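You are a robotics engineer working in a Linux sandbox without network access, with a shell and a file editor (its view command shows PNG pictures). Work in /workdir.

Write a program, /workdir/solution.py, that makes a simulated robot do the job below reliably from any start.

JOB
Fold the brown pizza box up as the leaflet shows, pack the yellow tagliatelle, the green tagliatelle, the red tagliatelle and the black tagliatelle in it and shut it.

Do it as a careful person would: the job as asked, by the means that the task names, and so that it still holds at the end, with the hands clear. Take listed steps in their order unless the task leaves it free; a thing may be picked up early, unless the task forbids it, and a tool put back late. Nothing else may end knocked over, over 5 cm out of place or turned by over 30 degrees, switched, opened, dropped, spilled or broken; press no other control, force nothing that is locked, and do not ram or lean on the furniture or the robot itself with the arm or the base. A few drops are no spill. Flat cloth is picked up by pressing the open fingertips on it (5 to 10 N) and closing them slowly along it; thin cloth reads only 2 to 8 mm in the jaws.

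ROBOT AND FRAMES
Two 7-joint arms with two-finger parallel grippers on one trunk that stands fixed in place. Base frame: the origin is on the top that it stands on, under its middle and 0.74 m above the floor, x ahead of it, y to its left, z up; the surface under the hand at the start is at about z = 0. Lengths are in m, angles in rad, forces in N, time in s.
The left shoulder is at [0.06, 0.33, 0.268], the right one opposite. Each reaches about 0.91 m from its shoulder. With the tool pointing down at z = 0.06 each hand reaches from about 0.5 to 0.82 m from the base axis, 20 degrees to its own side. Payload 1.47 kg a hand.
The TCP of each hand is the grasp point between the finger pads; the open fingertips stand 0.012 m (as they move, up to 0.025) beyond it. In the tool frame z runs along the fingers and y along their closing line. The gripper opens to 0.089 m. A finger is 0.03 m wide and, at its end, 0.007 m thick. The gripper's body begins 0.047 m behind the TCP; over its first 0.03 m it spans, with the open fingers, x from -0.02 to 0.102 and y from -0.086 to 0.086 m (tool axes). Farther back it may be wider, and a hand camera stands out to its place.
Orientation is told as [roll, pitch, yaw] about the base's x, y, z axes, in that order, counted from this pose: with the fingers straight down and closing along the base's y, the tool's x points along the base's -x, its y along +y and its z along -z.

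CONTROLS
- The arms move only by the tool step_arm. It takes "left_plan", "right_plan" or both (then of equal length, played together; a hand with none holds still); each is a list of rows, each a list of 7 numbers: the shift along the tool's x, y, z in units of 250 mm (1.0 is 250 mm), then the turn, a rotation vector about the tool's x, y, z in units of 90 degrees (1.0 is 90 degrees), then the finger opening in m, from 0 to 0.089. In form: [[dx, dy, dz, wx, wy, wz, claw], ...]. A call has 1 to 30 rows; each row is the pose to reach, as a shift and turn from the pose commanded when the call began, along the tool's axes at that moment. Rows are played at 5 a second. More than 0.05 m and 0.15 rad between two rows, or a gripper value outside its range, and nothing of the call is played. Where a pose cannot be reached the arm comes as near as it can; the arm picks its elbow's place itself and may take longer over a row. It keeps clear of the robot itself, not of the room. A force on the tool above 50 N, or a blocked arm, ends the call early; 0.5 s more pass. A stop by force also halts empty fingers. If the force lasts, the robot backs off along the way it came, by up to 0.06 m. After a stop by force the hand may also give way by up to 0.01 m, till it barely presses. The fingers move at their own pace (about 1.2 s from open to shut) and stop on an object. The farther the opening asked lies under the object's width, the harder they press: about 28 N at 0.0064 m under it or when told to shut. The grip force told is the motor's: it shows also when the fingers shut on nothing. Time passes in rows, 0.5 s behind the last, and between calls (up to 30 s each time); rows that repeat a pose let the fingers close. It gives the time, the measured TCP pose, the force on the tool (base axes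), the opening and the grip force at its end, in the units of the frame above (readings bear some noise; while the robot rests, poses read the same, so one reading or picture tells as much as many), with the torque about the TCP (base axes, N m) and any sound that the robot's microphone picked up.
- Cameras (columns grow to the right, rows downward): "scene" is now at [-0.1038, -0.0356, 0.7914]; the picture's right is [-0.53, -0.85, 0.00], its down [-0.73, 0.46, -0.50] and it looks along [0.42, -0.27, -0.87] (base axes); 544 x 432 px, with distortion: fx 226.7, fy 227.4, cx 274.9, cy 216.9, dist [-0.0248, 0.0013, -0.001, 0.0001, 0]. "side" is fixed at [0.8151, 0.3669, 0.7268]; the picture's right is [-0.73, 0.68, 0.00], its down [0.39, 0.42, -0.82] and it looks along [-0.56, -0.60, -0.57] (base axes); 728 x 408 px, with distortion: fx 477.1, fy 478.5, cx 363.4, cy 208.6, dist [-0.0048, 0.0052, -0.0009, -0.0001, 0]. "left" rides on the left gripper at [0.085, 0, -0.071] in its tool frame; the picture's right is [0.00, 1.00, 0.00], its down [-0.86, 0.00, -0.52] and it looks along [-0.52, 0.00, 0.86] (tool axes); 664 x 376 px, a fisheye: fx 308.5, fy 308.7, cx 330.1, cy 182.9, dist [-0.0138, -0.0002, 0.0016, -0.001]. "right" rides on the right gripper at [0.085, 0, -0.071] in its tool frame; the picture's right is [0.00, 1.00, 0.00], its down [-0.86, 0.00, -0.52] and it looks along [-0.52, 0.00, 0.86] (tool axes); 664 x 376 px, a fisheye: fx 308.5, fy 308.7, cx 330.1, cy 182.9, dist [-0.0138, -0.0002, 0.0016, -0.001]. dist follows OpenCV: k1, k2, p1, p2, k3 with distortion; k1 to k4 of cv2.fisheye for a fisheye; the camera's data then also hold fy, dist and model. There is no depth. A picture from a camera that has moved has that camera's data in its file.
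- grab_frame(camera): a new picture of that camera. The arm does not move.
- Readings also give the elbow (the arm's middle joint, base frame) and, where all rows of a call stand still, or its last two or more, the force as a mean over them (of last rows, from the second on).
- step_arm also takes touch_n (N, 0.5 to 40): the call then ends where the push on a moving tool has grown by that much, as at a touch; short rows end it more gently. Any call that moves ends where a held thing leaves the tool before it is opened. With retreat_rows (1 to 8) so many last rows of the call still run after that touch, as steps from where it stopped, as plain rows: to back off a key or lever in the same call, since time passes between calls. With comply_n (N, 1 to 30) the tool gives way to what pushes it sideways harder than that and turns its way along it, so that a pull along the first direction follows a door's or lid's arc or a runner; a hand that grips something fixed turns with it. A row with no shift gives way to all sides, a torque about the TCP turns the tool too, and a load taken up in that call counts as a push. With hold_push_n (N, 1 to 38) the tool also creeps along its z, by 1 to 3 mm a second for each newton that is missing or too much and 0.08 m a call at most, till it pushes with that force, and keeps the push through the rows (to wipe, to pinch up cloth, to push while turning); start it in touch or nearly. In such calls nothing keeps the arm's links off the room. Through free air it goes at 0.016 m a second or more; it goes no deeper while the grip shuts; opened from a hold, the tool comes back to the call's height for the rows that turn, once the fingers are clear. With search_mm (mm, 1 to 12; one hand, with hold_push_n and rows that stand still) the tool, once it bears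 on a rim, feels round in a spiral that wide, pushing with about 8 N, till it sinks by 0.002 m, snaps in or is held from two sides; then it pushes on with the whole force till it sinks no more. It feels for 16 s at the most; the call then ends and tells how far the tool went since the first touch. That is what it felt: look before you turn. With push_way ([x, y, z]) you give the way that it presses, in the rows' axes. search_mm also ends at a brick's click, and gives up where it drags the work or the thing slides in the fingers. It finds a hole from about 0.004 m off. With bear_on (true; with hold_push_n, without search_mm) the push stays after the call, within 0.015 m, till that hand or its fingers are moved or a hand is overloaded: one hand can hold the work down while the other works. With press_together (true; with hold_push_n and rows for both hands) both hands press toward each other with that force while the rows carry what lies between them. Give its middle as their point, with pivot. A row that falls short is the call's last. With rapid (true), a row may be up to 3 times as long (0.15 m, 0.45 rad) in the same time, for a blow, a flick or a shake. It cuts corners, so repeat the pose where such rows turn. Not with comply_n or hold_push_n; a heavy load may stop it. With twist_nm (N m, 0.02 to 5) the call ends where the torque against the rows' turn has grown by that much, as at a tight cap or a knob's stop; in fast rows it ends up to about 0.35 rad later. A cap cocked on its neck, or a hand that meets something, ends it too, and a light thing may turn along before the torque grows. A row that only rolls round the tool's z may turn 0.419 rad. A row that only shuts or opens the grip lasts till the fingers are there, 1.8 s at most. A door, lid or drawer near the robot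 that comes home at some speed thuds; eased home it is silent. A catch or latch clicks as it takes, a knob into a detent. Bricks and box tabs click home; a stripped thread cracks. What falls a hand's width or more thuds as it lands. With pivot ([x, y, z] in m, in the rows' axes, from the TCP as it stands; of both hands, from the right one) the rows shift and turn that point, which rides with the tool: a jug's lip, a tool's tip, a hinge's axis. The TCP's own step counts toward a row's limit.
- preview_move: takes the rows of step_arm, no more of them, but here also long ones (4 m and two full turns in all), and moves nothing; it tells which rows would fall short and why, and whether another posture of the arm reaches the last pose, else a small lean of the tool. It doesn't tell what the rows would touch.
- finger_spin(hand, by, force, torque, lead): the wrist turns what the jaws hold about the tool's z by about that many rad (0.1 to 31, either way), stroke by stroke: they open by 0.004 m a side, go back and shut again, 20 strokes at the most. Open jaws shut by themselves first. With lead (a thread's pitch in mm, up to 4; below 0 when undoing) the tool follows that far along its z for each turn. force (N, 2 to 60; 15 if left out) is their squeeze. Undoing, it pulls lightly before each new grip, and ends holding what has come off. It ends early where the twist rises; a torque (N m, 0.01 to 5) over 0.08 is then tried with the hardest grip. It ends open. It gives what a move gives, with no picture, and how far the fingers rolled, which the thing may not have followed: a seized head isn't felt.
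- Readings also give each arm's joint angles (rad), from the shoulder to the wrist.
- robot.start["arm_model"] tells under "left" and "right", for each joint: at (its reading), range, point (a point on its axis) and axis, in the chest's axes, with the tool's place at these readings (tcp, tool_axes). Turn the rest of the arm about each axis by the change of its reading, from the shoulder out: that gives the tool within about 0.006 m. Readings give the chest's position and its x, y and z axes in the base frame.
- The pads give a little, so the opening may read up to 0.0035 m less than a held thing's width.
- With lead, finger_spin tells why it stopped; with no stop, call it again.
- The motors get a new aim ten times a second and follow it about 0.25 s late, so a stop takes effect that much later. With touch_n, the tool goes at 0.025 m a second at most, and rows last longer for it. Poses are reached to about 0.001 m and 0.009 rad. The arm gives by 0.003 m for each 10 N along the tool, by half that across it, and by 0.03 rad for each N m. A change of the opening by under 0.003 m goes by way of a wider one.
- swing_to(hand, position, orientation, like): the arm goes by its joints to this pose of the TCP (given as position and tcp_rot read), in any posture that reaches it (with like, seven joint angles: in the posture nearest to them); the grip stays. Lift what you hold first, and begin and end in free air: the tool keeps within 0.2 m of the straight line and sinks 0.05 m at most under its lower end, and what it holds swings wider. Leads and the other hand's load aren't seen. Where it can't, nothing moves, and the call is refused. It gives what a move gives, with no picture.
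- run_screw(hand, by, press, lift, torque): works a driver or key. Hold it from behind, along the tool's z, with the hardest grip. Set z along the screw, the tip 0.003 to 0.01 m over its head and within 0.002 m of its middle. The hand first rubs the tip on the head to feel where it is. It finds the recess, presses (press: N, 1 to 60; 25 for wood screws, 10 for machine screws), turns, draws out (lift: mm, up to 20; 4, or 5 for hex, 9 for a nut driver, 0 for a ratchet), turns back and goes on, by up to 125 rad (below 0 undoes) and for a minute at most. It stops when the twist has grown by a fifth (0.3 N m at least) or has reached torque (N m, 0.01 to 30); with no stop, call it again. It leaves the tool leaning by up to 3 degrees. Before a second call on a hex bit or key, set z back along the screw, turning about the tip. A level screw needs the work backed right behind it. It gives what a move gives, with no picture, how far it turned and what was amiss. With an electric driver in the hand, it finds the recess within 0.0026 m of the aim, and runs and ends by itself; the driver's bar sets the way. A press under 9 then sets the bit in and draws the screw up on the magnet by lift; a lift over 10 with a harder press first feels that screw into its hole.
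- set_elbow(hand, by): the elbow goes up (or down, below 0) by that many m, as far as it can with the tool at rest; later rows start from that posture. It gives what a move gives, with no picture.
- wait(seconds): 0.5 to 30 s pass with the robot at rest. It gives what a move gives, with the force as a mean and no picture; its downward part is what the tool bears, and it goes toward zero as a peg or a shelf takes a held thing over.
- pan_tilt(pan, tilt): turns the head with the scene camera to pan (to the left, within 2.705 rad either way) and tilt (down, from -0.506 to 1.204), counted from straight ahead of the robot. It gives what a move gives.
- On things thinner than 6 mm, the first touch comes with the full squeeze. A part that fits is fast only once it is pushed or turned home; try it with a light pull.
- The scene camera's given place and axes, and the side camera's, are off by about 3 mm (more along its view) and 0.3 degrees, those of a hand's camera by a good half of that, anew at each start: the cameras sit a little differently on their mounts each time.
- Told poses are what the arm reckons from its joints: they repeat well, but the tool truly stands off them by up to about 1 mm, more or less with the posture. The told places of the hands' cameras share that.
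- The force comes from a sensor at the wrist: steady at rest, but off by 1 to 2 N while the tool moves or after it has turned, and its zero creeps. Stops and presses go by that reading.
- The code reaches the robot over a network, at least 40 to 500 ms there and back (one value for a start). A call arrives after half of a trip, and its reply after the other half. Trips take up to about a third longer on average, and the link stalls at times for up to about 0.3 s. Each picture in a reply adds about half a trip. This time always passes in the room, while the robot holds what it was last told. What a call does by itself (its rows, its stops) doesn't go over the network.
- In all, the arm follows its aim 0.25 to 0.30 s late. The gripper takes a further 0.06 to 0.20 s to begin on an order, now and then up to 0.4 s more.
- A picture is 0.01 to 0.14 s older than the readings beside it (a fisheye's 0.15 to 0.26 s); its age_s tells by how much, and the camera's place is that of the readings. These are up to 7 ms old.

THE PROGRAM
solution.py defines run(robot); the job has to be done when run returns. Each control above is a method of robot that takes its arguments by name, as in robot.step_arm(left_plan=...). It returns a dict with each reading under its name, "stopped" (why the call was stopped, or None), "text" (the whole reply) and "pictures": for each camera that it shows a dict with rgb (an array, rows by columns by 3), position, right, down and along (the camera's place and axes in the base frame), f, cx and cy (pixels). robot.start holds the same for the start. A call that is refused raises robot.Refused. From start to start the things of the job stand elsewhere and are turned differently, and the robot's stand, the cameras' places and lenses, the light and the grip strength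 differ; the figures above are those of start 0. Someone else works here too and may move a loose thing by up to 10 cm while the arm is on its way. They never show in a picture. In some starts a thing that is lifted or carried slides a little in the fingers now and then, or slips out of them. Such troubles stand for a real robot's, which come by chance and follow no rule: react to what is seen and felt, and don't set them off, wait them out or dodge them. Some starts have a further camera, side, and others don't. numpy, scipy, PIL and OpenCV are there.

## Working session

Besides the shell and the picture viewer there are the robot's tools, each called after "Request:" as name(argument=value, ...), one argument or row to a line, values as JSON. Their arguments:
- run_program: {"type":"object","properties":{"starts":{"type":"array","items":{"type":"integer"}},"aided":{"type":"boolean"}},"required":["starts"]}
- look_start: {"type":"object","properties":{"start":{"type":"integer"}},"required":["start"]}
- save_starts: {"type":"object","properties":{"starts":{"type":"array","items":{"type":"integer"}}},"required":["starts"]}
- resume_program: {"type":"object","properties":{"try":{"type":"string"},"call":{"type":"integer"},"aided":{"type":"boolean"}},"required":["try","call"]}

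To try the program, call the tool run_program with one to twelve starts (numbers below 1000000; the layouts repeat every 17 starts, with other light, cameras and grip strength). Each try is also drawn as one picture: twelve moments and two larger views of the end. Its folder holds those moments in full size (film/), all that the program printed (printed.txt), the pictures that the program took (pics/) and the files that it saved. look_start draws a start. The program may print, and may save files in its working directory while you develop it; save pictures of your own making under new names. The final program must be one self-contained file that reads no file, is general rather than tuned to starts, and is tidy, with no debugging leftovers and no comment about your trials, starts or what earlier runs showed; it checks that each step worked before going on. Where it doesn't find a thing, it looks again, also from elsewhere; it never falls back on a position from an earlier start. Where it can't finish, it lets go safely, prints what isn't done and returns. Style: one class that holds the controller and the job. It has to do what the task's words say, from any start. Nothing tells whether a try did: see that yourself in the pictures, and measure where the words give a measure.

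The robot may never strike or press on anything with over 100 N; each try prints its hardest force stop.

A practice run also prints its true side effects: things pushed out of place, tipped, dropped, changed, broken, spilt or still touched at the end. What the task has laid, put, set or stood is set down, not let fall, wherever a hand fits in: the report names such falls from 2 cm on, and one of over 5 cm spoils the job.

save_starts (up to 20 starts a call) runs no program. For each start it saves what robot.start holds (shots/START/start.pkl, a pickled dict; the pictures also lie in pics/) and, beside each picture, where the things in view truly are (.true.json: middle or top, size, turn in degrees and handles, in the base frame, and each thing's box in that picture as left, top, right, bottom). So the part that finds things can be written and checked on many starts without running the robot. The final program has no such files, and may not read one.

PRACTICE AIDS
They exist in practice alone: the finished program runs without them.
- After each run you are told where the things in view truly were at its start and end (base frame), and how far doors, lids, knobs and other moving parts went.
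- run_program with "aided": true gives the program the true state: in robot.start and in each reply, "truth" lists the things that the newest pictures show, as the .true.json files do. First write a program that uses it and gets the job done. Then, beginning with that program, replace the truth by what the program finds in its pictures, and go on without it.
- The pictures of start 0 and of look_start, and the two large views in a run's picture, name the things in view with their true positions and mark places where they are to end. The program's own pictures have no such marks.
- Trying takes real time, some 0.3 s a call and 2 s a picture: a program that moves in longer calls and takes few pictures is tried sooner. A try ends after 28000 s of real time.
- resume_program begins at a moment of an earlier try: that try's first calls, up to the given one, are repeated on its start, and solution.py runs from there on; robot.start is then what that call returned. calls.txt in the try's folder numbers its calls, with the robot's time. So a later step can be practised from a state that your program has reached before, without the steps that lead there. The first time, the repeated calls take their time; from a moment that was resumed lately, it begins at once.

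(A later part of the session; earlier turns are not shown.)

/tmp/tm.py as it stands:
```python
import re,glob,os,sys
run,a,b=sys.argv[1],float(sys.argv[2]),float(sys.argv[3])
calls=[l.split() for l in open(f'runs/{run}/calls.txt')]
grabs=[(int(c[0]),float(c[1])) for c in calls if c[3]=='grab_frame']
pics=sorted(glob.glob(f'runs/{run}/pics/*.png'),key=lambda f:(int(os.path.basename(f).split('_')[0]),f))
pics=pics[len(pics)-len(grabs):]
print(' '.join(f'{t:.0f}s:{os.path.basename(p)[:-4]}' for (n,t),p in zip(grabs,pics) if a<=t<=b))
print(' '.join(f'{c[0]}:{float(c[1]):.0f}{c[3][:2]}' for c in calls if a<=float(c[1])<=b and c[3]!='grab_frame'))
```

View /workdir/runs/074_start222/film.png

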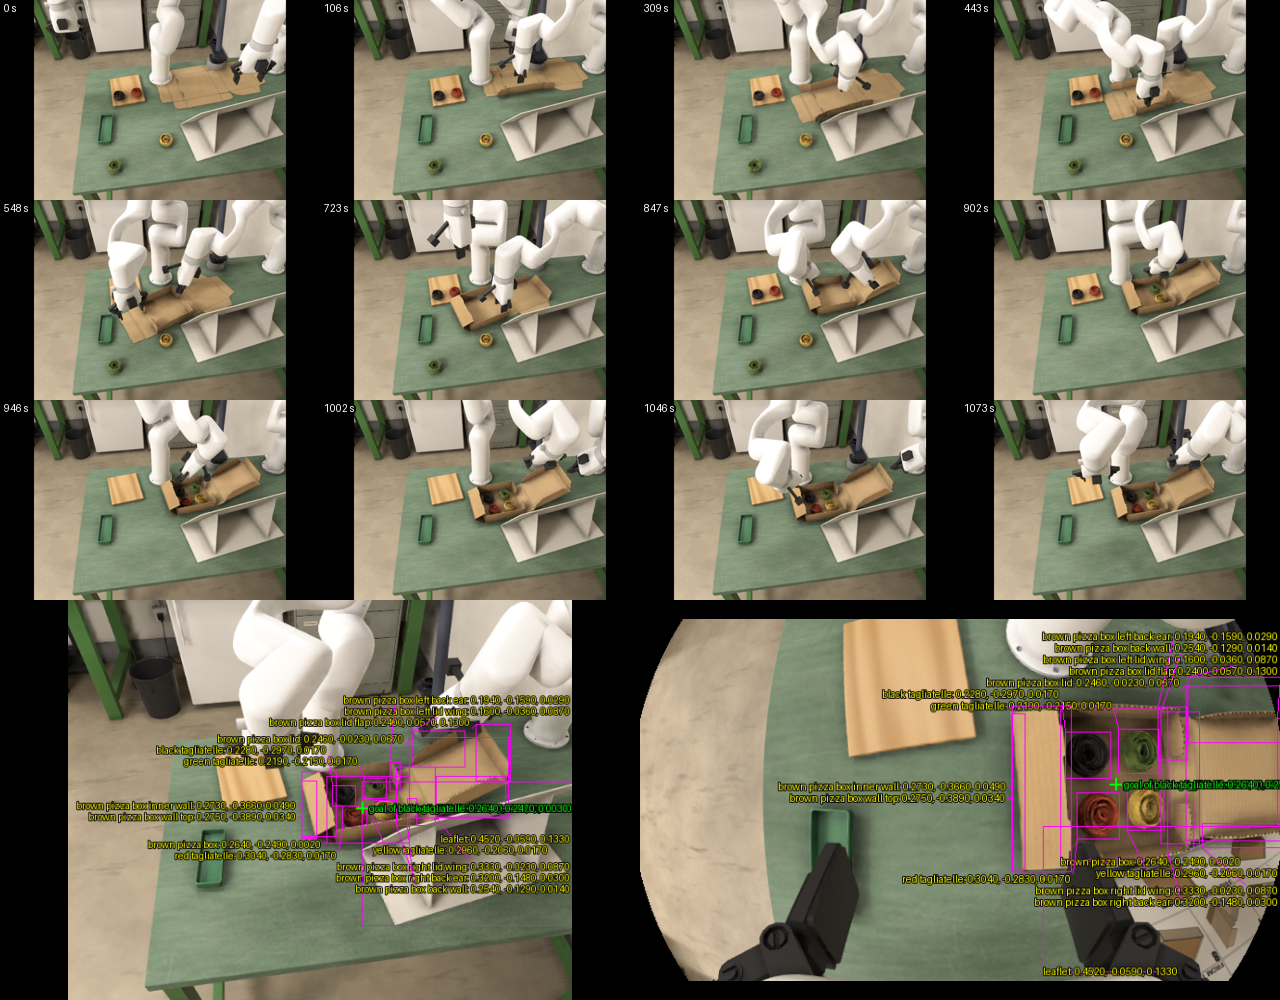

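```bash
cd /workdir; ls; ls src dev | head -80; cmp solution.py dev/clean_v13.py && echo same; wc -l src/*
```

```text
comp.txt
dev
pics
runs
shots
solution.py
src
start0
dev:
aid.py
at.py
clean_v12.py
clean_v13.py
d_act_old.py
d_act_v2.py
data.py
dry.sh
e1.py
e2.py
e3.py
e4.py
e5.py
e6.py
e7.py
fake.py
feas.py
final.py
fitc.py
kin.py
last.sh
ld.py
lib0.py
mk.sh
model.py
mont.py
ov.py
res.py
rs.py
src_v10
src_v11
src_v12
src_v13
src_v3
src_v4
src_v5
src_v6
src_v7
src_v8
src_v9
st.py
t1.py
t2.py
t3.py
t4.py
t5.py
t6.py
t7.py
tr.sh
vis.py
vt.py
x0.py
x1.py
x10.py
x11.py
x2.py
x3.py
x4.py
x5.py
x6.py
x7.py
x8.py
x9.py

src:
a_head.py
b_kin.py
b_see.py
c_core.py
d_place.py
e_act.py
f_see.py
g_run.py
same
   319 src/a_head.py
    90 src/b_kin.py
   198 src/b_see.py
   413 src/c_core.py
   245 src/d_place.py
   522 src/e_act.py
   230 src/f_see.py
    90 src/g_run.py
  2107 total
```

```bash
cd /workdir; cat src/g_run.py; grep -n "def roll_front" -A140 src/e_act.py
```

```text
    # ---- the job ----

    def is_folded(self, name):
        if name == "back wall":
            return outlines(HOME, self.folds)["lid"][:, 2].max() > LID_CLEAR
        return all(self.folds[key] > angle - SLACK[key.split()[-1]] for key, angle in RESTS[name].items())

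    def took(self, name):
        """Looks whether a step has taken, and more thoroughly if it seems not to or if it is the last one."""
        before = self.place.copy()
        self.look("after")
        if name == "lid" or not self.is_folded(name):
            self.inspect()
        cut_short = "ear" in name and np.linalg.norm(self.place[:2] - before[:2]) > 0.025
        if cut_short or not self.is_folded(name):
            return False
        self.folds.update(RESTS[name])
        self.touched = set()
        return True

    def finish(self, name):
        self.done.append(name)
        print(f"{self.now['clock']:.0f} s: {name} done.")

    def refold_ears(self, wall, later):
        """Looks whether an ear has sprung back over a wall that lies flat, where it would hold it down; folds it again."""
        if self.folds[wall] > 10 or self.packed():
            return
        ears, touched = [f"{side} {wall.split()[0]} ear" for side in HANDS], self.touched
        self.touched = set(ears)
        self.look_from(standing(PANELS[wall][1], self.place), height=0.32)
        self.look("ears")
        sprung = tuple(ear for ear in ears if not self.is_folded(ear))
        self.done = [name for name in self.done if name not in sprung]
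        if sprung:
            self.fold(sprung, later)
        self.touched = touched

    def fold(self, names, later):
        """Does the steps of one stage, the handiest first, and does again those that didn't take."""
        for _ in range(2 * len(names) + 5):
            if "lid" in names and not self.is_folded("back wall"):
                self.done.remove("back wall")
                self.fold(("back wall",), names)
            if names[0] in EARED_WALLS:
                self.refold_ears(EARED_WALLS[names[0]], names)
            try:
                name, task, plans = self.make_room([name for name in names if name not in self.done], later)
                if self.do_step(name, task, plans) and self.took(name):
                    self.finish(name)
            except Hitch as hitch:
                self.log("HITCH", hitch)
                self.retreat()
                self.inspect()
            if set(names) <= set(self.done):
                return
        raise Hitch("could not fold the " + " and the ".join(name for name in names if name not in self.done))

    def pack(self, colour):
        """Sets a nest down in the box; one that fell or that lies badly is taken up again."""
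        if colour not in self.nests:
            self.seek_nest(colour, self.views("scene"))
        for _ in range(8):
            try:
                self.make_room([colour], STAGES[-1])
                self.put(colour, *self.pick(colour))
                set_down = True
            except Hitch as hitch:
                self.log("HITCH", hitch)
                self.retreat()
                set_down = False
            self.seek_nest(colour, self.look("packed"))
            if set_down and np.abs(seen_from(self.place, self.nests[colour])).max() < 0.055:
                self.finish(colour)
                return
        raise Hitch(f"could not pack the {colour} tagliatelle")

    def run(self):
        try:
            self.survey()
            for names, later in zip(STAGES[:-1], STAGES[1:]):
                self.fold(names, later)
            for colour in NEST_SPOTS:
                self.pack(colour)
            self.fold(STAGES[-1], ())
            print("The box is folded, packed and shut.")
        except Hitch as hitch:
            self.retreat()
            print(f"Not finished: {hitch}.")
264:    def roll_front(self, name, plan, _):
265-        hand, (sign, tilt) = plan.hand, ROLL_GRIPS[plan.stroke]
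266-        option, (curl, catch, tuck, lean) = (FRONT_EDGE, -Y, ("pad", -sign, 0)), self.roll_paths(sign, tilt)
267-        if self.lies_flat(name):
268-            self.pry(name, hand, option, FRONT_FLAP)
269-            around = [(FRONT_FLAP + 0.008) * np.array([np.cos(t), np.sin(t)]) for t in np.radians([55, 40])]
270-            self.play(hand, self.edge_stroke(*option, around + [(FRONT_FLAP + 0.02, 0.04)]))
271-            self.play(hand, self.roll_stroke(sign, tilt, [(70, 65, 0, 89), (100, 65, 0, 0), (122, 65, 0, 0)]))
272-        else:
273-            self.play(hand, self.roll_stroke(sign, tilt, [(122, 125, 0, 0)]))
274-        if self.folds["front wall"] > 5 or self.folds["inner wall"] > 60:
275-            lift = [(122, 25, 0, 0), (100, 3, 0, 0), (55, 3, 0, 0), (42, 14, 0, 0), (25, 30, 0, 0), (11, 38, 0, 0), (90, 45, 0, 0)]
276-            self.play(hand, self.roll_stroke(sign, tilt, lift), step=0.012)
277-            curl = curl[4:]
278-        for path in (curl, catch):
279-            self.play(hand, path, step=0.015, turn_step=0.1)
280-            self.peek("roll", hand)
281-        self.heard = ""
282-        self.play(hand, tuck + tuck[-1:] * 2, step=0.005, turn_step=0.04)
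283-        self.peek("roll", hand)
284-        if not 0.002 < self.now[hand + "_opening"] < 0.028:
285-            raise Hitch("the fingers did not close on the double wall")
286-        self.ease(OTHER[hand])
287-        self.play(hand, lean, step=0.008, turn_step=0.1)
288-        clicked = any(self.push_home(hand) for _ in range(3))
289-        self.grip(hand, 0.03)
290-        self.shift(hand, 0.085 * Z)
291-        self.let_go(OTHER[hand])
292-        if clicked:
293-            self.touched = set()
294-
295-    def push_home(self, hand):
296-        """Pinches the double wall and bears down on it, giving way sideways; tells whether its tabs clicked."""
297-        self.grip(hand, 0.0)
298-        self.grip(hand, 0.007)
299-        self.trace("pinch", self.now[hand + "_opening"], self.force(hand))
300-        for _ in range(14):
301-            if "click" in self.heard:
302-                break
303-            force = self.force(hand)
304-            self.shift(hand, np.clip(force * [1, 1, 0] / 6000, -0.002, 0.002) - min(0.003, (44 - force[2]) / 3500) * Z)
305-        self.peek("click" if "click" in self.heard else "NO CLICK", hand)
306-        self.shift(hand, 0.012 * Z, step=0.006)
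307-        return "click" in self.heard
308-
309-    # ---- the lid ----
310-
311-    def lift_task(self, name, folds):
312-        """A hand pinches a wing and turns the back wall up by it while the lid lags behind, then straightens the lid."""
313-        flat, strokes, handicap = {**folds, "back wall": 0, "lid": 0}, [], []
314-        states = [*np.linspace((folds["back wall"], folds["lid"]), (88, LID_LAG), 11), (70, -20), (52, -1), (36, 16)]
315-        frames = [panel_frames(HOME, {**folds, "back wall": wall, "lid": lid})["lid"] for wall, lid in states]
316-        for side, along, lean, tilt, sign in itertools.product(HANDS, (-0.045, 0.01), (0.2, 0.45, 0.7), (0.03, 0.22), (1, -1)):
317-            _, crease, out, _ = PANELS[side + " lid wing"]
318-            wing = turn(np.cross(out, Z), np.radians(RESTS[side + " lid wing"][side + " lid wing"]) + tilt)
319-            tool = turn(wing @ Z, lean * out[0]) @ np.column_stack([np.cross(sign * wing @ Z, -wing @ out), sign * wing @ Z, -wing @ out])
320-            p = tip_pose(crease + along * Y + (0.01 + 0.015 * np.sin(lean)) * wing @ out, tool, 0.0)[0]
321-            if box_gap(HOME, flat, hand_balls(p, tool, 0.04)[6:], HAND_RADII[6:]) > 0.003:
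322-                arc = [(rot @ p + shift, rot @ tool, 0.0) for rot, shift in frames]
323-                first, last = (*arc[0][:2], 0.04), (*arc[-1][:2], 0.04)
324-                strokes.append([raised(first, 0.07), first, *arc, raised(last, 0.05)])
325-                handicap.append([2 * abs(tilt) + 0.3 * (along > 0)])
326-        holds = [self.tuck_paths(*grip)[0] for grip in TUCK_GRIPS]
327-        if not self.packed():
328-            holds += self.hold_strokes(itertools.product((-0.04, 0, 0.04), (-0.035, 0.01)), 0.3 * Y,
329-                                       {**folds, **SWEEPS[name]}, CARD, (0.1, 0.4), (0, -0.4, 0.4))
330-        return strokes, holds, -25 * Z, np.array(handicap)
331-
332-    def raise_lid(self, name, plan, task):
333-        hand, stroke = plan.hand, task.strokes[plan.stroke]
334-        self.play(hand, stroke[1:2])
335-        self.grip(hand, 0.0)
336-        if self.now[hand + "_opening"] < 0.0008:
337-            raise Hitch("the fingers missed the lid")
338-        self.play(hand, stroke[3:-4], step=0.025)
339-        self.wait(DWELL)
340-        self.peek("lifted", "scene")
341-        self.play(hand, stroke[-4:-1], step=0.015)
342-        self.peek("straight", "scene")
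343-        self.grip(hand, 0.04)
344-        self.play(hand, stroke[-1:])
345-        self.let_go(OTHER[hand])
346-
347-    def lid_point(self, rise, along):
348-        """The point on the lid's outside, so far from its hinge, when it stands by rise (degrees) over the box."""
349-        return PANELS["back wall"][1] + 0.0532 * Z + turn(X, np.radians(180 - rise)) @ [0, along, -CARD / 2]
350-
351-    def sweep_axes(self):
352-        """Ways to hold a shut hand, leaning back so far that only its fingertips meet the upright lid."""
353-        found = []
354-        for yaw, side in itertools.product(np.radians(np.arange(-120, 121, 30)), (-0.5, -0.25, 0, 0.25, 0.5)):
355-            rots = turn(X, -np.arange(0.35, 0.76, 0.05)) @ turn(Y, side) @ upright(turn(Z, yaw) @ X)
356-            found += [rot for rot in rots if (hand_balls(*touching(HOME, Y, rot))[4:, 1] - HAND_RADII[4:]).min() > 0.004][:1]
357-        return found
358-
359-    def sweep_paths(self, rot):
360-        """A shut hand's poses that stand the lid up from behind, push it over the box, and then back the box up.
361-
362-        The fingers slide toward the hinge only while the lid is upright, as that would buckle it otherwise.
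363-        """
364-        stand = []
365-        for t, clear in zip(np.radians([9, 11, 22, 32, 45, 60, 75]), (0.025, 0, 0, 0, 0, 0, 0)):
366-            corner = PANELS["back wall"][1] + turn(X, t) @ [0, 0.2365, -CARD / 2]
367-            stand.append(touching(corner + clear * Y + (0.028 - 0.006 * t) * rot[:, 2], Y, rot))
368-        stand += [touching(np.array([0, 0.1, z]), Y, rot) for z in (0.215, 0.095)]
369-        push = [touching(self.lid_point(rise, along), turn(X, np.radians(90 - rise)) @ Y, rot)
370-                for rise, along in ((75, 0.044), (62, 0.047), (52, 0.049), (43, 0.051), (32, 0.051))]
371-        stop = [touching(np.array([0, y, z]), Y, rot) for y, z in ((0.075, 0.11), (0.125, 0.085), (0.12, 0.036), (0.0985, 0.036))]
372-        return [(stand[0][0] + 0.1 * Z - 0.045 * rot[:, 2], rot, 0.0), *stand], push, stop
373-
374-    def tuck_paths(self, sign, tilt, crosswise):
375-        """A hand's poses that hold the front wall down, go over to the lid, and there tuck the flap in with the free finger."""
376-        def axes(lean):
377-            return turn(X, lean) @ upright(sign * Y) @ turn(Y, tilt)
378-
379-        rot = turn(X, 0.45) @ turn(Y, -sign * tilt) @ upright(-X) if crosswise else axes(0.56)
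380-        touch, tuck = touching(np.array([0, -0.094, WALL_HEIGHT]), Z, rot), []
381-        away = [raised(touch, 0.006), tip_pose([0, -0.125, 0.105], rot, 0.0), tip_pose([0, -0.135, 0.185], axes(0.25), 0.0)]
382-        for rise, along, lean, gap in [(35, 0.166, 9, WIDE), (26, 0.166, 12, WIDE), (17, 0.167, 14, WIDE),
383-                                       (17, 0.167, 14, 0.052), (17, 0.15, 14, 0.052), (17, 0.13, 14, 0.052),
384-                                       (13, 0.131, 17, 0.052), (10.5, 0.134, 19, 0.052), (10, 0.145, 10, 0.07),
385-                                       (8, 0.16, 5, WIDE), (-1.5, 0.16, 5, WIDE)]:
386-            rot = axes(np.radians(lean))
387-            tuck.append(tip_pose(self.lid_point(rise, along) + 0.015 * np.sign(tilt) * rot[:, 0], rot, gap, sign))
388-        return [raised(touch, 0.085), touch], [*away, raised(tuck[0], 0.04)], tuck
389-
390-    def shut_task(self, name, folds):
391-        strokes = [[*stand[:2], stand[5], *stand[7:], push[-1], stop[-1]] for stand, push, stop in map(self.sweep_paths, self.sweep_axes())]
392-        holds = [[*hold, *over[1:], tuck[2], tuck[5], tuck[-1]]
393-                 for hold, over, tuck in (self.tuck_paths(*grip) for grip in TUCK_GRIPS)]
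394-        handicap = np.add.outer([abs(stroke[0][1][0, 2]) for stroke in strokes], [abs(tilt) for _, tilt, _ in TUCK_GRIPS])
395-        return strokes, holds, -28 * Z, 0.6 * handicap
396-
397-    def shut_lid(self, name, plan, task):
398-        rear, front = plan.hand, OTHER[plan.hand]
399-        stand, push, stop = self.sweep_paths(task.strokes[plan.stroke][0][1])
400-        _, over, tuck = self.tuck_paths(*TUCK_GRIPS[plan.hold])
401-        self.play(rear, stand[1:], step=0.02)
402-        self.peek("stood", "scene")
403-        self.play(rear, push[:-1], step=0.01)
404-        self.wait(DWELL / 2)
```

```bash
cd /workdir; sed -n 1,263p src/e_act.py | sed -n 170,263p; cat src/f_see.py; grep -n "RESTS\|FOLD_GUESSES\|SLACK" -A6 src/a_head.py | head -90
```

```text
        self.let_go(OTHER[hand])
        for ear in PANELS:
            if PANELS[ear][0] == name:
                self.folds[ear] = EAR_SPLAY[1]
                self.bent.add(ear)

    # ---- ears ----

    def ear_stroke(self, name, folds, yaw, lean):
        """A sweep that turns an ear inward about its upright crease, for a shut hand that leans over the box."""
        side, crease, out, _ = PANELS[name]
        rot, shift = panel_frames(HOME, folds)[side]
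        up, inward = rot @ PANELS[side][2], rot @ Z
        foot = rot @ (PANELS[side][1] + crease * Y) + shift + 0.016 * up
        tool = turn(np.cross(up, inward), lean) @ turn(up, yaw) @ np.column_stack([np.cross(out, -up), out, -up])
        poses = []
        start = -100 if self.tries[name] else EAR_SPLAY[-1]
        for t, clear in zip(np.radians(np.linspace(start, BENDS["ear"][0], 10)), [0.008] + [0] * 9):
            along, normal = out * np.cos(t) + inward * np.sin(t), inward * np.cos(t) - out * np.sin(t)
            corner = tool[:, :2] @ (np.tanh(6 * normal @ tool[:, :2]) * [0.015, 0.011])
            clear += 0.037 * lean * max(np.cos(t), 0)
            poses.append(tip_pose(foot + 0.038 * along - (CARD / 2 + clear) * normal - corner, tool, 0.0))
        last = poses[-1][0] - 0.012 * normal
        return [(poses[0][0] + 0.07 * up, tool, 0.0), *poses, (last + 0.012 * up, tool, 0.0), (last + 0.07 * up, tool, 0.0)]

    def nudge_stroke(self, name, tool):
        """A shut hand's push that sets the side wall upright next to one of its ears."""
        side, crease, _, _ = PANELS[name]
        out = PANELS[side][2]
        rot = upright(unit(tool[:, 1] * [1, 1, 0]))
        corner = np.abs(out @ rot[:, :2]) @ [0.015, 0.007]
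        wall = PANELS[side][1] * X + 0.6 * crease * Y + (corner + CARD / 2) * out
        return [tip_pose(wall + u * out + z * Z, rot, 0.0)
                for u, z in [(0.024, 0.08), (0.024, 0.038), (-0.001, 0.038), (0.012, 0.042), (0.012, 0.09)]]

    def ear_task(self, name, folds):
        """A leaning hand is the last choice: it meets the ear high up, where a push may jam it on the wall's edge."""
        side, crease, _, _ = PANELS[name]
        options = list(itertools.product(np.arange(8) * np.pi / 4, (0, 0.35)))
        strokes = [self.ear_stroke(name, folds, *option) for option in options]
        if any(folds[ear] > 45 for ear, panel in PANELS.items() if panel[0] == side and ear != name):
            strokes = [stroke + self.nudge_stroke(name, stroke[0][1]) for stroke in strokes]
        points = [(x, y) for x in (-0.055, 0, 0.055) for y in (-0.06, 0, 0.06) if np.hypot(x - crease[0], y - crease[1]) > 0.15]
        handicap = np.array([[lean * (2 + 5 * abs(np.cos(yaw)))] for yaw, lean in options])
        return strokes, self.hold_strokes(points, crease, folds, leans=(0, 0.35)), -15 * Z, handicap

    def fold_ear(self, name, plan, task):
        hand, stroke = plan.hand, task.strokes[plan.stroke]
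        self.play(hand, stroke[1:11], step=0.025)
        self.wait(DWELL * (0.6 if "front" in name else 0.2))
        self.peek("bent", hand)
        self.play(hand, stroke[11:16], step=0.025)
        if stroke[16:]:
            self.wait(DWELL / 2)
            self.play(hand, stroke[16:], step=0.025)
        self.let_go(OTHER[hand])

    # ---- the front wall ----

    def roll_stroke(self, sign, tilt, path):
        """A hand's poses for a path of its inner fingertip: outward from the front crease, up, lean, opening (mm)."""
        poses = []
        for u, z, lean, gap in path:
            rot = turn(X, np.radians(lean)) @ upright(sign * Y) @ turn(Y, tilt)
            corner = 0.015 * np.sign(tilt) * rot[:, 0] * [0, 1, 1]
            poses.append(tip_pose(corner + [0, -0.0965 - u / 1000, z / 1000], rot, gap / 1000, sign))
        return poses

    def roll_paths(self, sign, tilt):
        """The poses that curl the front over, straddle it, tuck the inner wall in and lean the palm on the wall's top.

        The front wall leans out a little till the inner wall has pushed the ears down, as they would wedge it otherwise.
        """
        curl = [(122, 25, 0, 0), (118, 4, 0, 0), (106, 16, 0, 0), (98, 42, 0, 0), (80, 63, 0, 0), (54, 79, 0, 0),
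                (26, 83, 0, 0), (4, 78, 0, 0), (-9, 71, 0, 0)]
        catch = [(-8, 70, 0, 20), (-7, 70, 0, 40), *[(-6, 69.5, 2, 56)] * 3, (-5, 68.5, 14, 56), (-4, 68, 35, 56),
                 (-3, 68, 35, 52), (-2, 68, 36, 48), (-2, 68, 37, 44), (-4, 68, 38, 40), (-8, 68, 38, 35), (-12, 67, 38, 30)]
        tuck = [(-20, 66, 38, 30), (-21, 60, 33, 30), (-22, 52, 26, 30), (-23.8, 41, 19, 30), (-25.8, 32, 13, 30),
                (-21, 26, 9, 24), (-16.9, 23.4, 6, 18.5), (-8, 22, 0, 9), (-3.3, 22, 0, 0)]
        rot = upright(sign * Y)
        lean = [tip_pose([0, -0.0932, z] + rot[:, 0] * x, rot @ turn(Y, max(tilt, np.radians(angle))), 0.012)
                for x, z, angle in [(0.01, 0.028, 20), (0.03, 0.03, 45), (0.03, 0.022, 45)]]
        return *(self.roll_stroke(sign, tilt, path) for path in (curl, catch, tuck)), lean

    def roll_task(self, name, folds):
        strokes, hover = [], 0.14 if self.tries[name] else 0.09
        for sign, tilt in ROLL_GRIPS:
            curl, catch, tuck, lean = self.roll_paths(sign, tilt)
            start = self.edge_stroke(FRONT_EDGE, -Y, ("pad", -sign, 0), [(FRONT_FLAP + 0.008, z) for z in (hover, 0)])
            strokes.append([*start, curl[5], catch[-1], tuck[-1], lean[0], lean[-1], raised(lean[-1], 0.08)])
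        holds = self.hold_strokes([(x, 0.072) for x in (-0.02, 0, 0.02)], FRONT_EDGE, folds, sides=(0, -0.3, 0.3))
        handicap = np.add.outer([2 * abs(tilt) for _, tilt in ROLL_GRIPS], [abs(touch[1][0, 2]) for _, touch in holds])
        return strokes, holds, -7 * Y - (HOLD_FORCE if self.lies_flat(name) else 24) * Z, handicap


    # ---- seeing ----

    def look_from(self, point, hands=HANDS, height=0.5):
        """Holds a hand's camera straight over a point; lists the hand that got there, if any."""
        yaws = np.arange(12) * np.pi / 6
        rots = turn(Z, yaws) @ TOOL_DOWN @ turn(Y, LENS_TILT)
        strokes = [[(np.array([*point[:2], height]) - rot @ LENS, rot, WIDE)] for rot in rots]
        for plan in self.solo_plans(strokes, hands, np.abs(np.sin(yaws)))[:3]:
            if self.arrange(plan.goals, {plan.hand: WIDE}):
                self.trace("lookout", point, plan.hand, plan.stroke, round(plan.cost, 2))
                return [plan.hand]
        return []

    def shot(self, camera, picture=None):
        """A picture, and the pixels in it that the robot doesn't hide."""
        picture = picture or self.robot.grab_frame(camera=camera)["pictures"][camera]
        centres = [self.balls(hand, self.joints(hand), self.pose(hand)[2]) for hand in HANDS]
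        radii = [self.arms[hand]["radius"] for hand in HANDS]
        for p, rot, gap in map(self.pose, HANDS):
            centres.append(p + (FINGER_BALLS * [1, gap / 2 + 0.004, 1] + fingertip(gap) * Z) @ rot.T)
            radii.append(np.full(len(FINGER_BALLS), 0.01))
        for a, b, radius in self.fixed_parts():
            centres.append(np.linspace(a, b, int(np.linalg.norm(np.subtract(b, a)) / radius) + 2))
            radii.append(np.full(len(centres[-1]), radius))
        return camera, picture, uncovered(picture, np.vstack(centres), np.concatenate(radii))

    def view(self, camera, picture, clear):
        return View(camera, picture, layers(picture, self.tints[camera], clear), 1.0 if camera in HANDS else 0.4)

    def views(self, *cameras):
        return [self.view(*self.shot(camera)) for camera in cameras]

    def survey(self):
        """Looks down on the table from several points till everything on it is found."""
        shots = [self.shot(*entry) for entry in self.now["pictures"].items() if entry[0] in CAMERAS]
        self.map_room()
        for hand in HANDS:
            self.shift(hand, max(HEADROOM + 0.05 - self.tip(hand)[2], 0) * Z)
        for count, point in enumerate(LOOKOUTS, 1):
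            shots += [self.shot(hand) for hand in self.look_from(point, [("right",), ("left",), HANDS][min(count, 3) - 1])]
            if count >= 4 and self.find_all(shots):
                self.map_room()
                return
        raise Hitch("the box and the leaflet are not to be seen")

    def find_all(self, shots):
        """Finds the table, the leaflet, the blank, the nests and whatever else lies about."""
        for camera in {shot[0] for shot in shots}:
            self.tints[camera] = table_tint([picture for name, picture, _ in shots if name == camera])
        views = [self.view(*shot) for shot in shots]
        green = sum(lay_out(view, MAP, table=1).area for view in views)
        top = ndimage.binary_opening(green > 0.5 + sum(lay_out(view, MAP, floor=0.5).area for view in views), iterations=3)
        if top.sum() < 1000:
            return False
        parts = ndimage.label(ndimage.binary_dilation(top, iterations=25))[0]
        top &= parts == np.bincount(parts[top]).argmax()
        centre, size, yaw = cv2.minAreaRect(MAP[top][:, :2].astype("f4"))
        yaw = (yaw + 90 * (size[0] > size[1]) + 90) % 180 - 90
        self.table = np.array([*centre, np.radians(yaw), *np.sort(size) / 2 + CELL / 2])
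        inside = self.table_margin(MAP) > 0
        sheets = [lay_out(view, MAP, paper=0.6, floor=0.3, table=-1) for view in views]
        leaflet, paper = locate([sheet._replace(area=np.minimum(sheet.area, inside)) for sheet in sheets], leaflet_solids(HOME))
        sheets = [lay_out(view, MAP, box=1) for view in views]
        open_to = [cover(sheet, leaflet_solids(leaflet)) == 0 for sheet in sheets]
        blank = carried(SLABS, panel_frames(HOME, {}))
        place, card = locate([sheet._replace(area=sheet.area * seen * inside) for sheet, seen in zip(sheets, open_to)], blank)
        self.trace("support", paper, card)
        if min(paper, card) < 30000:
            return False
        other = sum(lay_out(view, MAP, seen=1, table=-1).area * seen for view, seen in zip(views, open_to))
        under = ndimage.binary_dilation(cover(sheets[0], standing(blank, place)))
        loose = ndimage.binary_opening((other > 0.5) & (other > 2 * green) & inside & ~under, np.ones((3, 3)))
        self.leaflet, self.place = leaflet, place
        self.clutter = CELL * np.where(loose, 0.5 - ndimage.distance_transform_edt(loose), ndimage.distance_transform_edt(~loose) - 0.5)
        self.fit_box(views)
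        for colour in NEST_SPOTS:
            self.find_nest(colour, views)
        loose &= 2 * sum(lay_out(view, MAP, card=1).area for view in views) < other
        for foot in self.nests.values():
            loose &= np.linalg.norm(MAP - foot, axis=-1) > 0.05
        self.odds = MAP[ndimage.binary_opening(loose, np.ones((3, 3)))]
        return True

    def past_leaflet(self, sheet):
        """Blanks out what the leaflet hides, unless the camera is right beside it."""
        hidden = cover(sheet, leaflet_solids(self.leaflet)) * (sheet.eye[2] > LEAFLET[2])
        return sheet._replace(area=sheet.area * (hidden == 0))

    def seek_nest(self, colour, views):
        """Finds a nest in the views at hand, or else by looking down from one point after another."""
        points = iter([self.nests.get(colour, self.place), self.place, *LOOKOUTS])
        while not self.find_nest(colour, views):
            point = next(points, None)
            if point is None:
                raise Hitch(f"the {colour} tagliatelle is not to be seen")
            views = self.views("scene", *self.look_from(point))

    def look(self, tag, views=()):
        """Brings what is known about the box up to date; gives the views. With further views, it searches more widely."""
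        turns = 8 if views and self.folds["lid"] < 45 else 1
        views = [*views, *self.views("scene", *HANDS)]
        self.fit_box(views, turns)
        return views

    def inspect(self):
        """Takes a thorough look at the box, from either end."""
        views = []
        for depth in (-0.16, 0.2):
            views += self.views(*self.look_from(standing(depth * Y, self.place), height=0.36))
        return self.look("inspect", views[:-1])

    def find_nest(self, colour, views):
        """Finds a nest by its colour, and by the colour around it whether it stands on the table, the board or the box."""
        def evidence(grid):
            sheets = [self.past_leaflet(lay_out(view, grid, seen=-1, **{colour: 2})) for view in views]
            return [sheet._replace(area=sheet.area * np.clip(4 * unit(sheet.eye - grid)[..., 2] - 1.6, 0, 1).astype("f4"))
                    for sheet in sheets]

        votes = sum(np.maximum(sheet.area, 0.15 * sheet.area) for sheet in evidence(MAP + 0.02 * Z))
        votes = cv2.GaussianBlur(votes, (0, 0), 1.5) - cv2.GaussianBlur(np.maximum(votes, 0), (0, 0), 5)
        votes *= (self.table_margin(MAP) > 0.01) * (leaflet_distance(self.leaflet, MAP) > 0.01)
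        if colour in self.nests:
            votes *= 1 + np.exp(-(np.linalg.norm(MAP - self.nests[colour], axis=-1) / 0.1) ** 2)
        foot = MAP.reshape(-1, 3)[votes.argmax()]
        ring = foot + turn(Z, np.arange(24).reshape(4, 6) * np.pi / 12) @ X * 0.036
        card, table = np.sum([view.weight * np.sum(seen_at(view, ring, "card", "table"), (1, 2)) for view in views], 0)
        on_box = any(cv2.pointPolygonTest(outline[:, :2].astype("f4"), foot[:2], False) > 0
                     for outline in outlines(self.place, self.folds).values() if outline[:, 2].max() < 0.01)
        level = CARD if on_box else BOARD if card > table else 0.0
        sheets = evidence(table_grid(foot, 0.1, 0.001))
        foot, _ = climb(lambda foot: support(sheets, nest_solid(foot)), foot + level * Z, 0.008 * np.eye(3)[:2], 4)
        inside, near = ([support([sheet._replace(area=np.maximum(sheet.area, 0))], solid) for sheet in sheets]
                        for solid in (nest_solid(foot), 1.8 * nest_solid(HOME) + foot))
        self.trace("nest", colour, foot, votes.max(), np.round(inside), np.round(near))
        if sum(inside) < max(1000, 0.7 * sum(near)):
            return False
        self.nests[colour] = foot
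        return True

    def box_sheets(self, views):
        """What the views tell about the box around its place. The leaflet's drawings and the board look like card."""
        grid, sheets = table_grid(standing(0.08 * Y, self.place), 0.52, 0.004), []
        corners = np.vstack(list(outlines(self.place, self.folds).values()))
        for view in views:
            area, rims = (cv2.GaussianBlur(layer, (0, 0), 0.8) for layer in seen_at(view, grid, "box", "rim"))
            sheet = Sheet(view.picture["position"], grid[0, 0, :2], 0.004, area)
            leaflet = ndimage.binary_dilation(cover(sheet, leaflet_solids(self.leaflet)), iterations=2)
            hides = leaflet_distance(self.leaflet, np.linspace(sheet.eye, corners, 40)[:-2]).min() < 0
            trust = view.weight * ~(leaflet & (hides | (area > 0))) * ((area < 0) | (sample(self.clutter, grid) > 0.005))
            sheets.append(sheet._replace(area=trust * np.minimum(area, 0.6 * area), rims=RIM_WEIGHT * trust * rims))
        return sheets

    def guess_box(self, views, turns):
        """Roughly the place and the folds that best explain the views, as one row of numbers; tries so many turns of it."""
        expected = np.r_[self.place, [self.folds[name] for name in FOLDS]]
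        doubt, sheets = np.r_[0.01, 0.01, 0.04, np.full(len(FOLDS), 10.0)], self.box_sheets(views)
        hidden = PANELS if self.folds["lid"] > 45 else [name for name in PANELS if "inner wall" in self.done and "front" in name]
        rims = {name: points for name, points in RIMS.items() if name in self.bent and name not in hidden or name == "base"}

        def score(values):
            frames = panel_frames(values[:3], dict(zip(FOLDS, values[3:])))
            return (support(sheets, carried(SLABS, frames), carried(rims, frames))
                    - PRIOR * np.log1p(np.abs(values - expected) / doubt).sum())

        axes, moves = np.eye(len(expected)), turn(Z, self.place[2]).T
        moves[2] = 4 * (Z + 0.07 * moves[0])
        moves = moves @ axes[:3]

        def guesses(values):
            rows = []
            for guess in FOLD_GUESSES:
                if set(guess) <= self.touched and (len(guess) > 1 or len(self.touched) < 3):
                    rows.append(values.copy())
                    rows[-1][[3 + FOLDS.index(name) for name in guess]] = list(guess.values())
            return sorted(rows, key=score)

        best = max((climb(score, start, 0.024 * moves, 4)[0] for start in [expected, *guesses(expected)[-2:]]), key=score)
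        middle = np.vstack(list(outlines(HOME, self.folds).values())).mean(0)
        for yaw in self.place[2] + 2 * np.pi * np.arange(1, turns) / turns:
            shift = (turn(Z, self.place[2]) - turn(Z, yaw)) @ middle
            rival, merit = climb(score, np.r_[self.place[:2] + shift[:2], yaw, expected[3:]], 0.048 * moves, 5)
            self.trace("rival", round(merit), round(score(best)), rival[:3])
            if merit > score(best) + 0.04 * abs(merit):
                best = rival
        best = max([best, *guesses(best)[-1:]], key=score)
        return climb(score, best, np.vstack([0.004 * moves, 8 * axes[3:][self.loose_folds()]]), 2)[0]

    def loose_folds(self):
        """Tells for each fold whether it has been worked on since it was last known, and stands free."""
        free = self.touched if len(self.touched) < 3 else self.touched & {"front wall", "lid"}
        if "back wall" in self.bent and self.folds["back wall"] < 80:
            free = free | {"back wall", "lid"}
        return np.array([name in free for name in FOLDS])

    def fit_box(self, views, turns=1):
        """Fits the box to its outline in the views, and learns on the way how the cameras sit on their mounts."""
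        values, loose = self.guess_box(views, turns), self.loose_folds()
        count, jumped = len(values), np.linalg.norm((values[:3] - self.place) * [1, 1, 0.3]) > 0.012
        prior = np.r_[values[:3] if jumped else self.place, values[3:], self.mounts]
        doubt = np.r_[0.004, 0.004, 0.02, np.where(loose, 6.0, [2.5 if name in self.bent else 0.7 for name in FOLDS])]
        stiffness = linalg.block_diag(np.diag(doubt ** -2), np.linalg.inv(self.mount_doubt))
        values = np.r_[values, self.mounts]

        def edges_at(values):
            return carried(EDGES, panel_frames(values[:3], dict(zip(FOLDS, values[3:]))))

        for tolerance in (0.005, 0.003, 0.002, 0.0012, 0.0012):
            edges, nudges = edges_at(values), 0.01 * np.diag(doubt)
            solids = carried(SLABS, panel_frames(values[:3], dict(zip(FOLDS, values[3:]))))
            motion = np.stack([(edges_at(values[:count] + nudge) - edges)[:, 0] / nudge.sum() for nudge in nudges], -1)
            normal, pull = stiffness.copy(), stiffness @ (prior - values)
            for view in views:
                mount = count + 6 * CAMERAS.index(view.camera) + np.arange(6)
                axes = np.array([view.picture[key] for key in ("right", "down", "along")])
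                eye, spin = view.picture["position"] + values[mount[:3]] @ axes, values[mount[3:]] @ axes
                turned = dict(zip(("right", "down", "along"), axes + np.cross(spin, axes)), position=eye)
                chosen, across, offset, pixel = outline_offsets(view._replace(picture={**view.picture, **turned}), solids, edges)
                rows = np.zeros((len(chosen), len(values)))
                rows[:, :count] = np.einsum("nk,nkp->np", across, motion[chosen])
                rows[:, mount] = -np.hstack([across @ axes.T, np.cross(edges[chosen, 0] - eye, across) @ axes.T])
                weight = 1 / (EDGE_NOISE ** 2 + (3 * pixel) ** 2) / (1 + (offset / (tolerance + pixel)) ** 2) ** 2
                normal += rows.T @ (rows * weight[:, None])
                pull += rows.T @ (offset * weight)
            values = values + np.linalg.solve(normal, pull)
        covariance = np.linalg.inv(normal)
        self.place, self.mounts = values[:3], values[count:]
        self.mount_doubt = covariance[count:, count:] + (MOUNT_DRIFT * np.diag(MOUNT_DOUBT)) ** 2
        self.folds.update(zip(FOLDS, np.where(loose, values[3:count], prior[3:count])))
        return np.sqrt(np.diag(covariance)[:3])
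36:RESTS = {name: {name: BENDS[name.split()[-1]][1]} for stage in STAGES for name in stage if name.split()[-1] in BENDS}
37:RESTS.update({"inner wall": {"front wall": 90, "wall top": 81, "inner wall": 99}, "back wall": {"back wall": 20},
38-              "lid": {"back wall": 88, "lid": 94, "lid flap": 86}})
39-# The steps that raise a wall past two ears.
40-EARED_WALLS = {"inner wall": "front wall", "back wall": "back wall"}
41-EAR_SPLAY = (-5, -20, -33)
42-LID_LAG, LID_CLEAR = -38, 0.04
43-SWEEPS = {"right side": {"right side": 150}, "left side": {"left side": 150},
--
45:SLACK = {"side": 12, "ear": 15, "wing": 9, "flap": 15, "wall": 10, "top": 10, "lid": 8}
46-# What a step may have left behind.
47:FOLD_GUESSES = [{name: angle} for name in RESTS if name.split()[-1] in BENDS for angle in (0, 25, 45, 65, 85)]
48:FOLD_GUESSES += [{name: angle} for name in RESTS if "ear" in name for angle in (-20, -45, -70)]
49:FOLD_GUESSES += [{"back wall": angle} for angle in (0, 12, 25, 35)]
50:FOLD_GUESSES += [dict(zip(RESTS["inner wall"], angles))
51-                 for angles in ((0, 0, 0), (0, 0, 30), (10, 0, 50), (29, 1, 56), (48, 3, 66), (50, 40, 68), (90, 81, 99))]
52:FOLD_GUESSES += [dict(zip(RESTS["lid"], angles)) for angles in (
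53-    *itertools.product((10, 25, 40, 55, 70), (-5, 15, 35, 55), (66,)), (88, 55, 66), (88, 75, 66), (88, 80, 0), (88, 85, 86), (88, 94, 86))]
54-RIM_WEIGHT, PRIOR, EDGE_NOISE, MOUNT_DRIFT = 25, 60, 0.002, 0.15
55-CAMERAS = ("left", "right", "scene", "side")
56-LENS, LENS_TILT = np.array([0.085, 0, -0.071]), 0.544
57-LOOKOUTS = [(0.3, -0.42), (0.3, 0.2), (0.2, -0.12), (0.48, -0.3), (0.2, -0.6), (0.5, 0.1), (0.3, 0.4), (0.45, -0.55)]
58-HEADROOM = 0.29
```

```bash
cd /workdir; python /tmp/tm.py runs/074_start222 540 730 | cut -c1-200 | head -150; cat /tmp/t3.py; cat /tmp/ed1.py
```

```text
exec(open('/workdir/dev/ld.py').read())
import json
def pic(run,n):
    p=json.load(open(f'/workdir/runs/{run}/pics/{n}.json')); p={k:(np.array(v) if isinstance(v,list) else v) for k,v in p.items()}
    p['rgb']=cv2.imread(f'/workdir/runs/{run}/pics/{n}.png')[...,::-1].copy(); return n.split('_')[1],p
def mask(cam,p):
    if cam not in HANDS: return np.ones(p['rgb'].shape[:2],bool)
    A=np.array([p['right'],p['down'],p['along']]).T; B=np.array([[0,1,0],[-np.cos(LENS_TILT),0,-np.sin(LENS_TILT)],[-np.sin(LENS_TILT),0,np.cos(LENS_TILT)]]).T
    rot=A@B.T; t=p['position']-rot@LENS; gap=WIDE if p['along'][2]<-0.99 else 0.0
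    c=np.vstack([hand_balls(t,rot,gap),t+(FINGER_BALLS*[1,gap/2+0.004,1]+fingertip(gap)*Z)@rot.T]); r=np.r_[HAND_RADII,np.full(len(FINGER_BALLS),0.01)]
    return uncovered(p,c,r)
run='073_start217'
j,_,_=load(sorted(glob.glob('/workdir/runs/072_start121/look*.pkl'))[3],'after')
first=[pic(run,n) for n in ('000_scene','005_right','007_left','010_left','012_right')]
for cam in ('scene','left','right'): j.tints[cam]=table_tint([p for c,p in first if c==cam])
j.leaflet=np.array([0.466,-0.191,np.radians(-86)]); j.clutter=np.ones_like(j.clutter); j.mounts=j.mounts*0; j.mount_doubt=np.diag(MOUNT_DOUBT**2)
j.done=[n for s in STAGES[:4] for n in s]
for names in (('1069_scene','1070_left','1071_right'),('1069_scene','1070_left'),('1071_right',)):
    j.folds={**dict.fromkeys(PANELS,0.0),**{k:v for n in j.done for k,v in RESTS[n].items()},'lid':26}; j.bent=set(FOLDS)-{'back wall'}
    j.place=np.array([0.302,0.112,np.radians(-51)]); j.touched={'left back ear','right back ear'}
    views=[j.view(c,p,mask(c,p)) for c,p in (pic(run,n) for n in names)]
    j.fit_box(views); print(names,j.place*[1,1,57.3],{k:round(j.folds[k]) for k in j.touched})
import re
def sub(f,a,b,n=1):
    s=open('/workdir/src/'+f).read(); assert s.count(a)>=1,(f,a); assert n!=1 or s.count(a)==1,(f,a,s.count(a)); open('/workdir/src/'+f,'w').write(s.replace(a,b))
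def cut(f,a,b,new):
    s=open('/workdir/src/'+f).read(); i=s.index(a); k=s.index(b,i) if b else len(s); open('/workdir/src/'+f,'w').write(s[:i]+new+s[k:])Traceback (most recent call last):
  File "/tmp/tm.py", line 3, in <module>
    calls=[l.split() for l in open(f'runs/{run}/calls.txt')]
                              ~~~~^^^^^^^^^^^^^^^^^^^^^^^^^
FileNotFoundError: [Errno 2] No such file or directory: 'runs/runs/074_start222/calls.txt'
```

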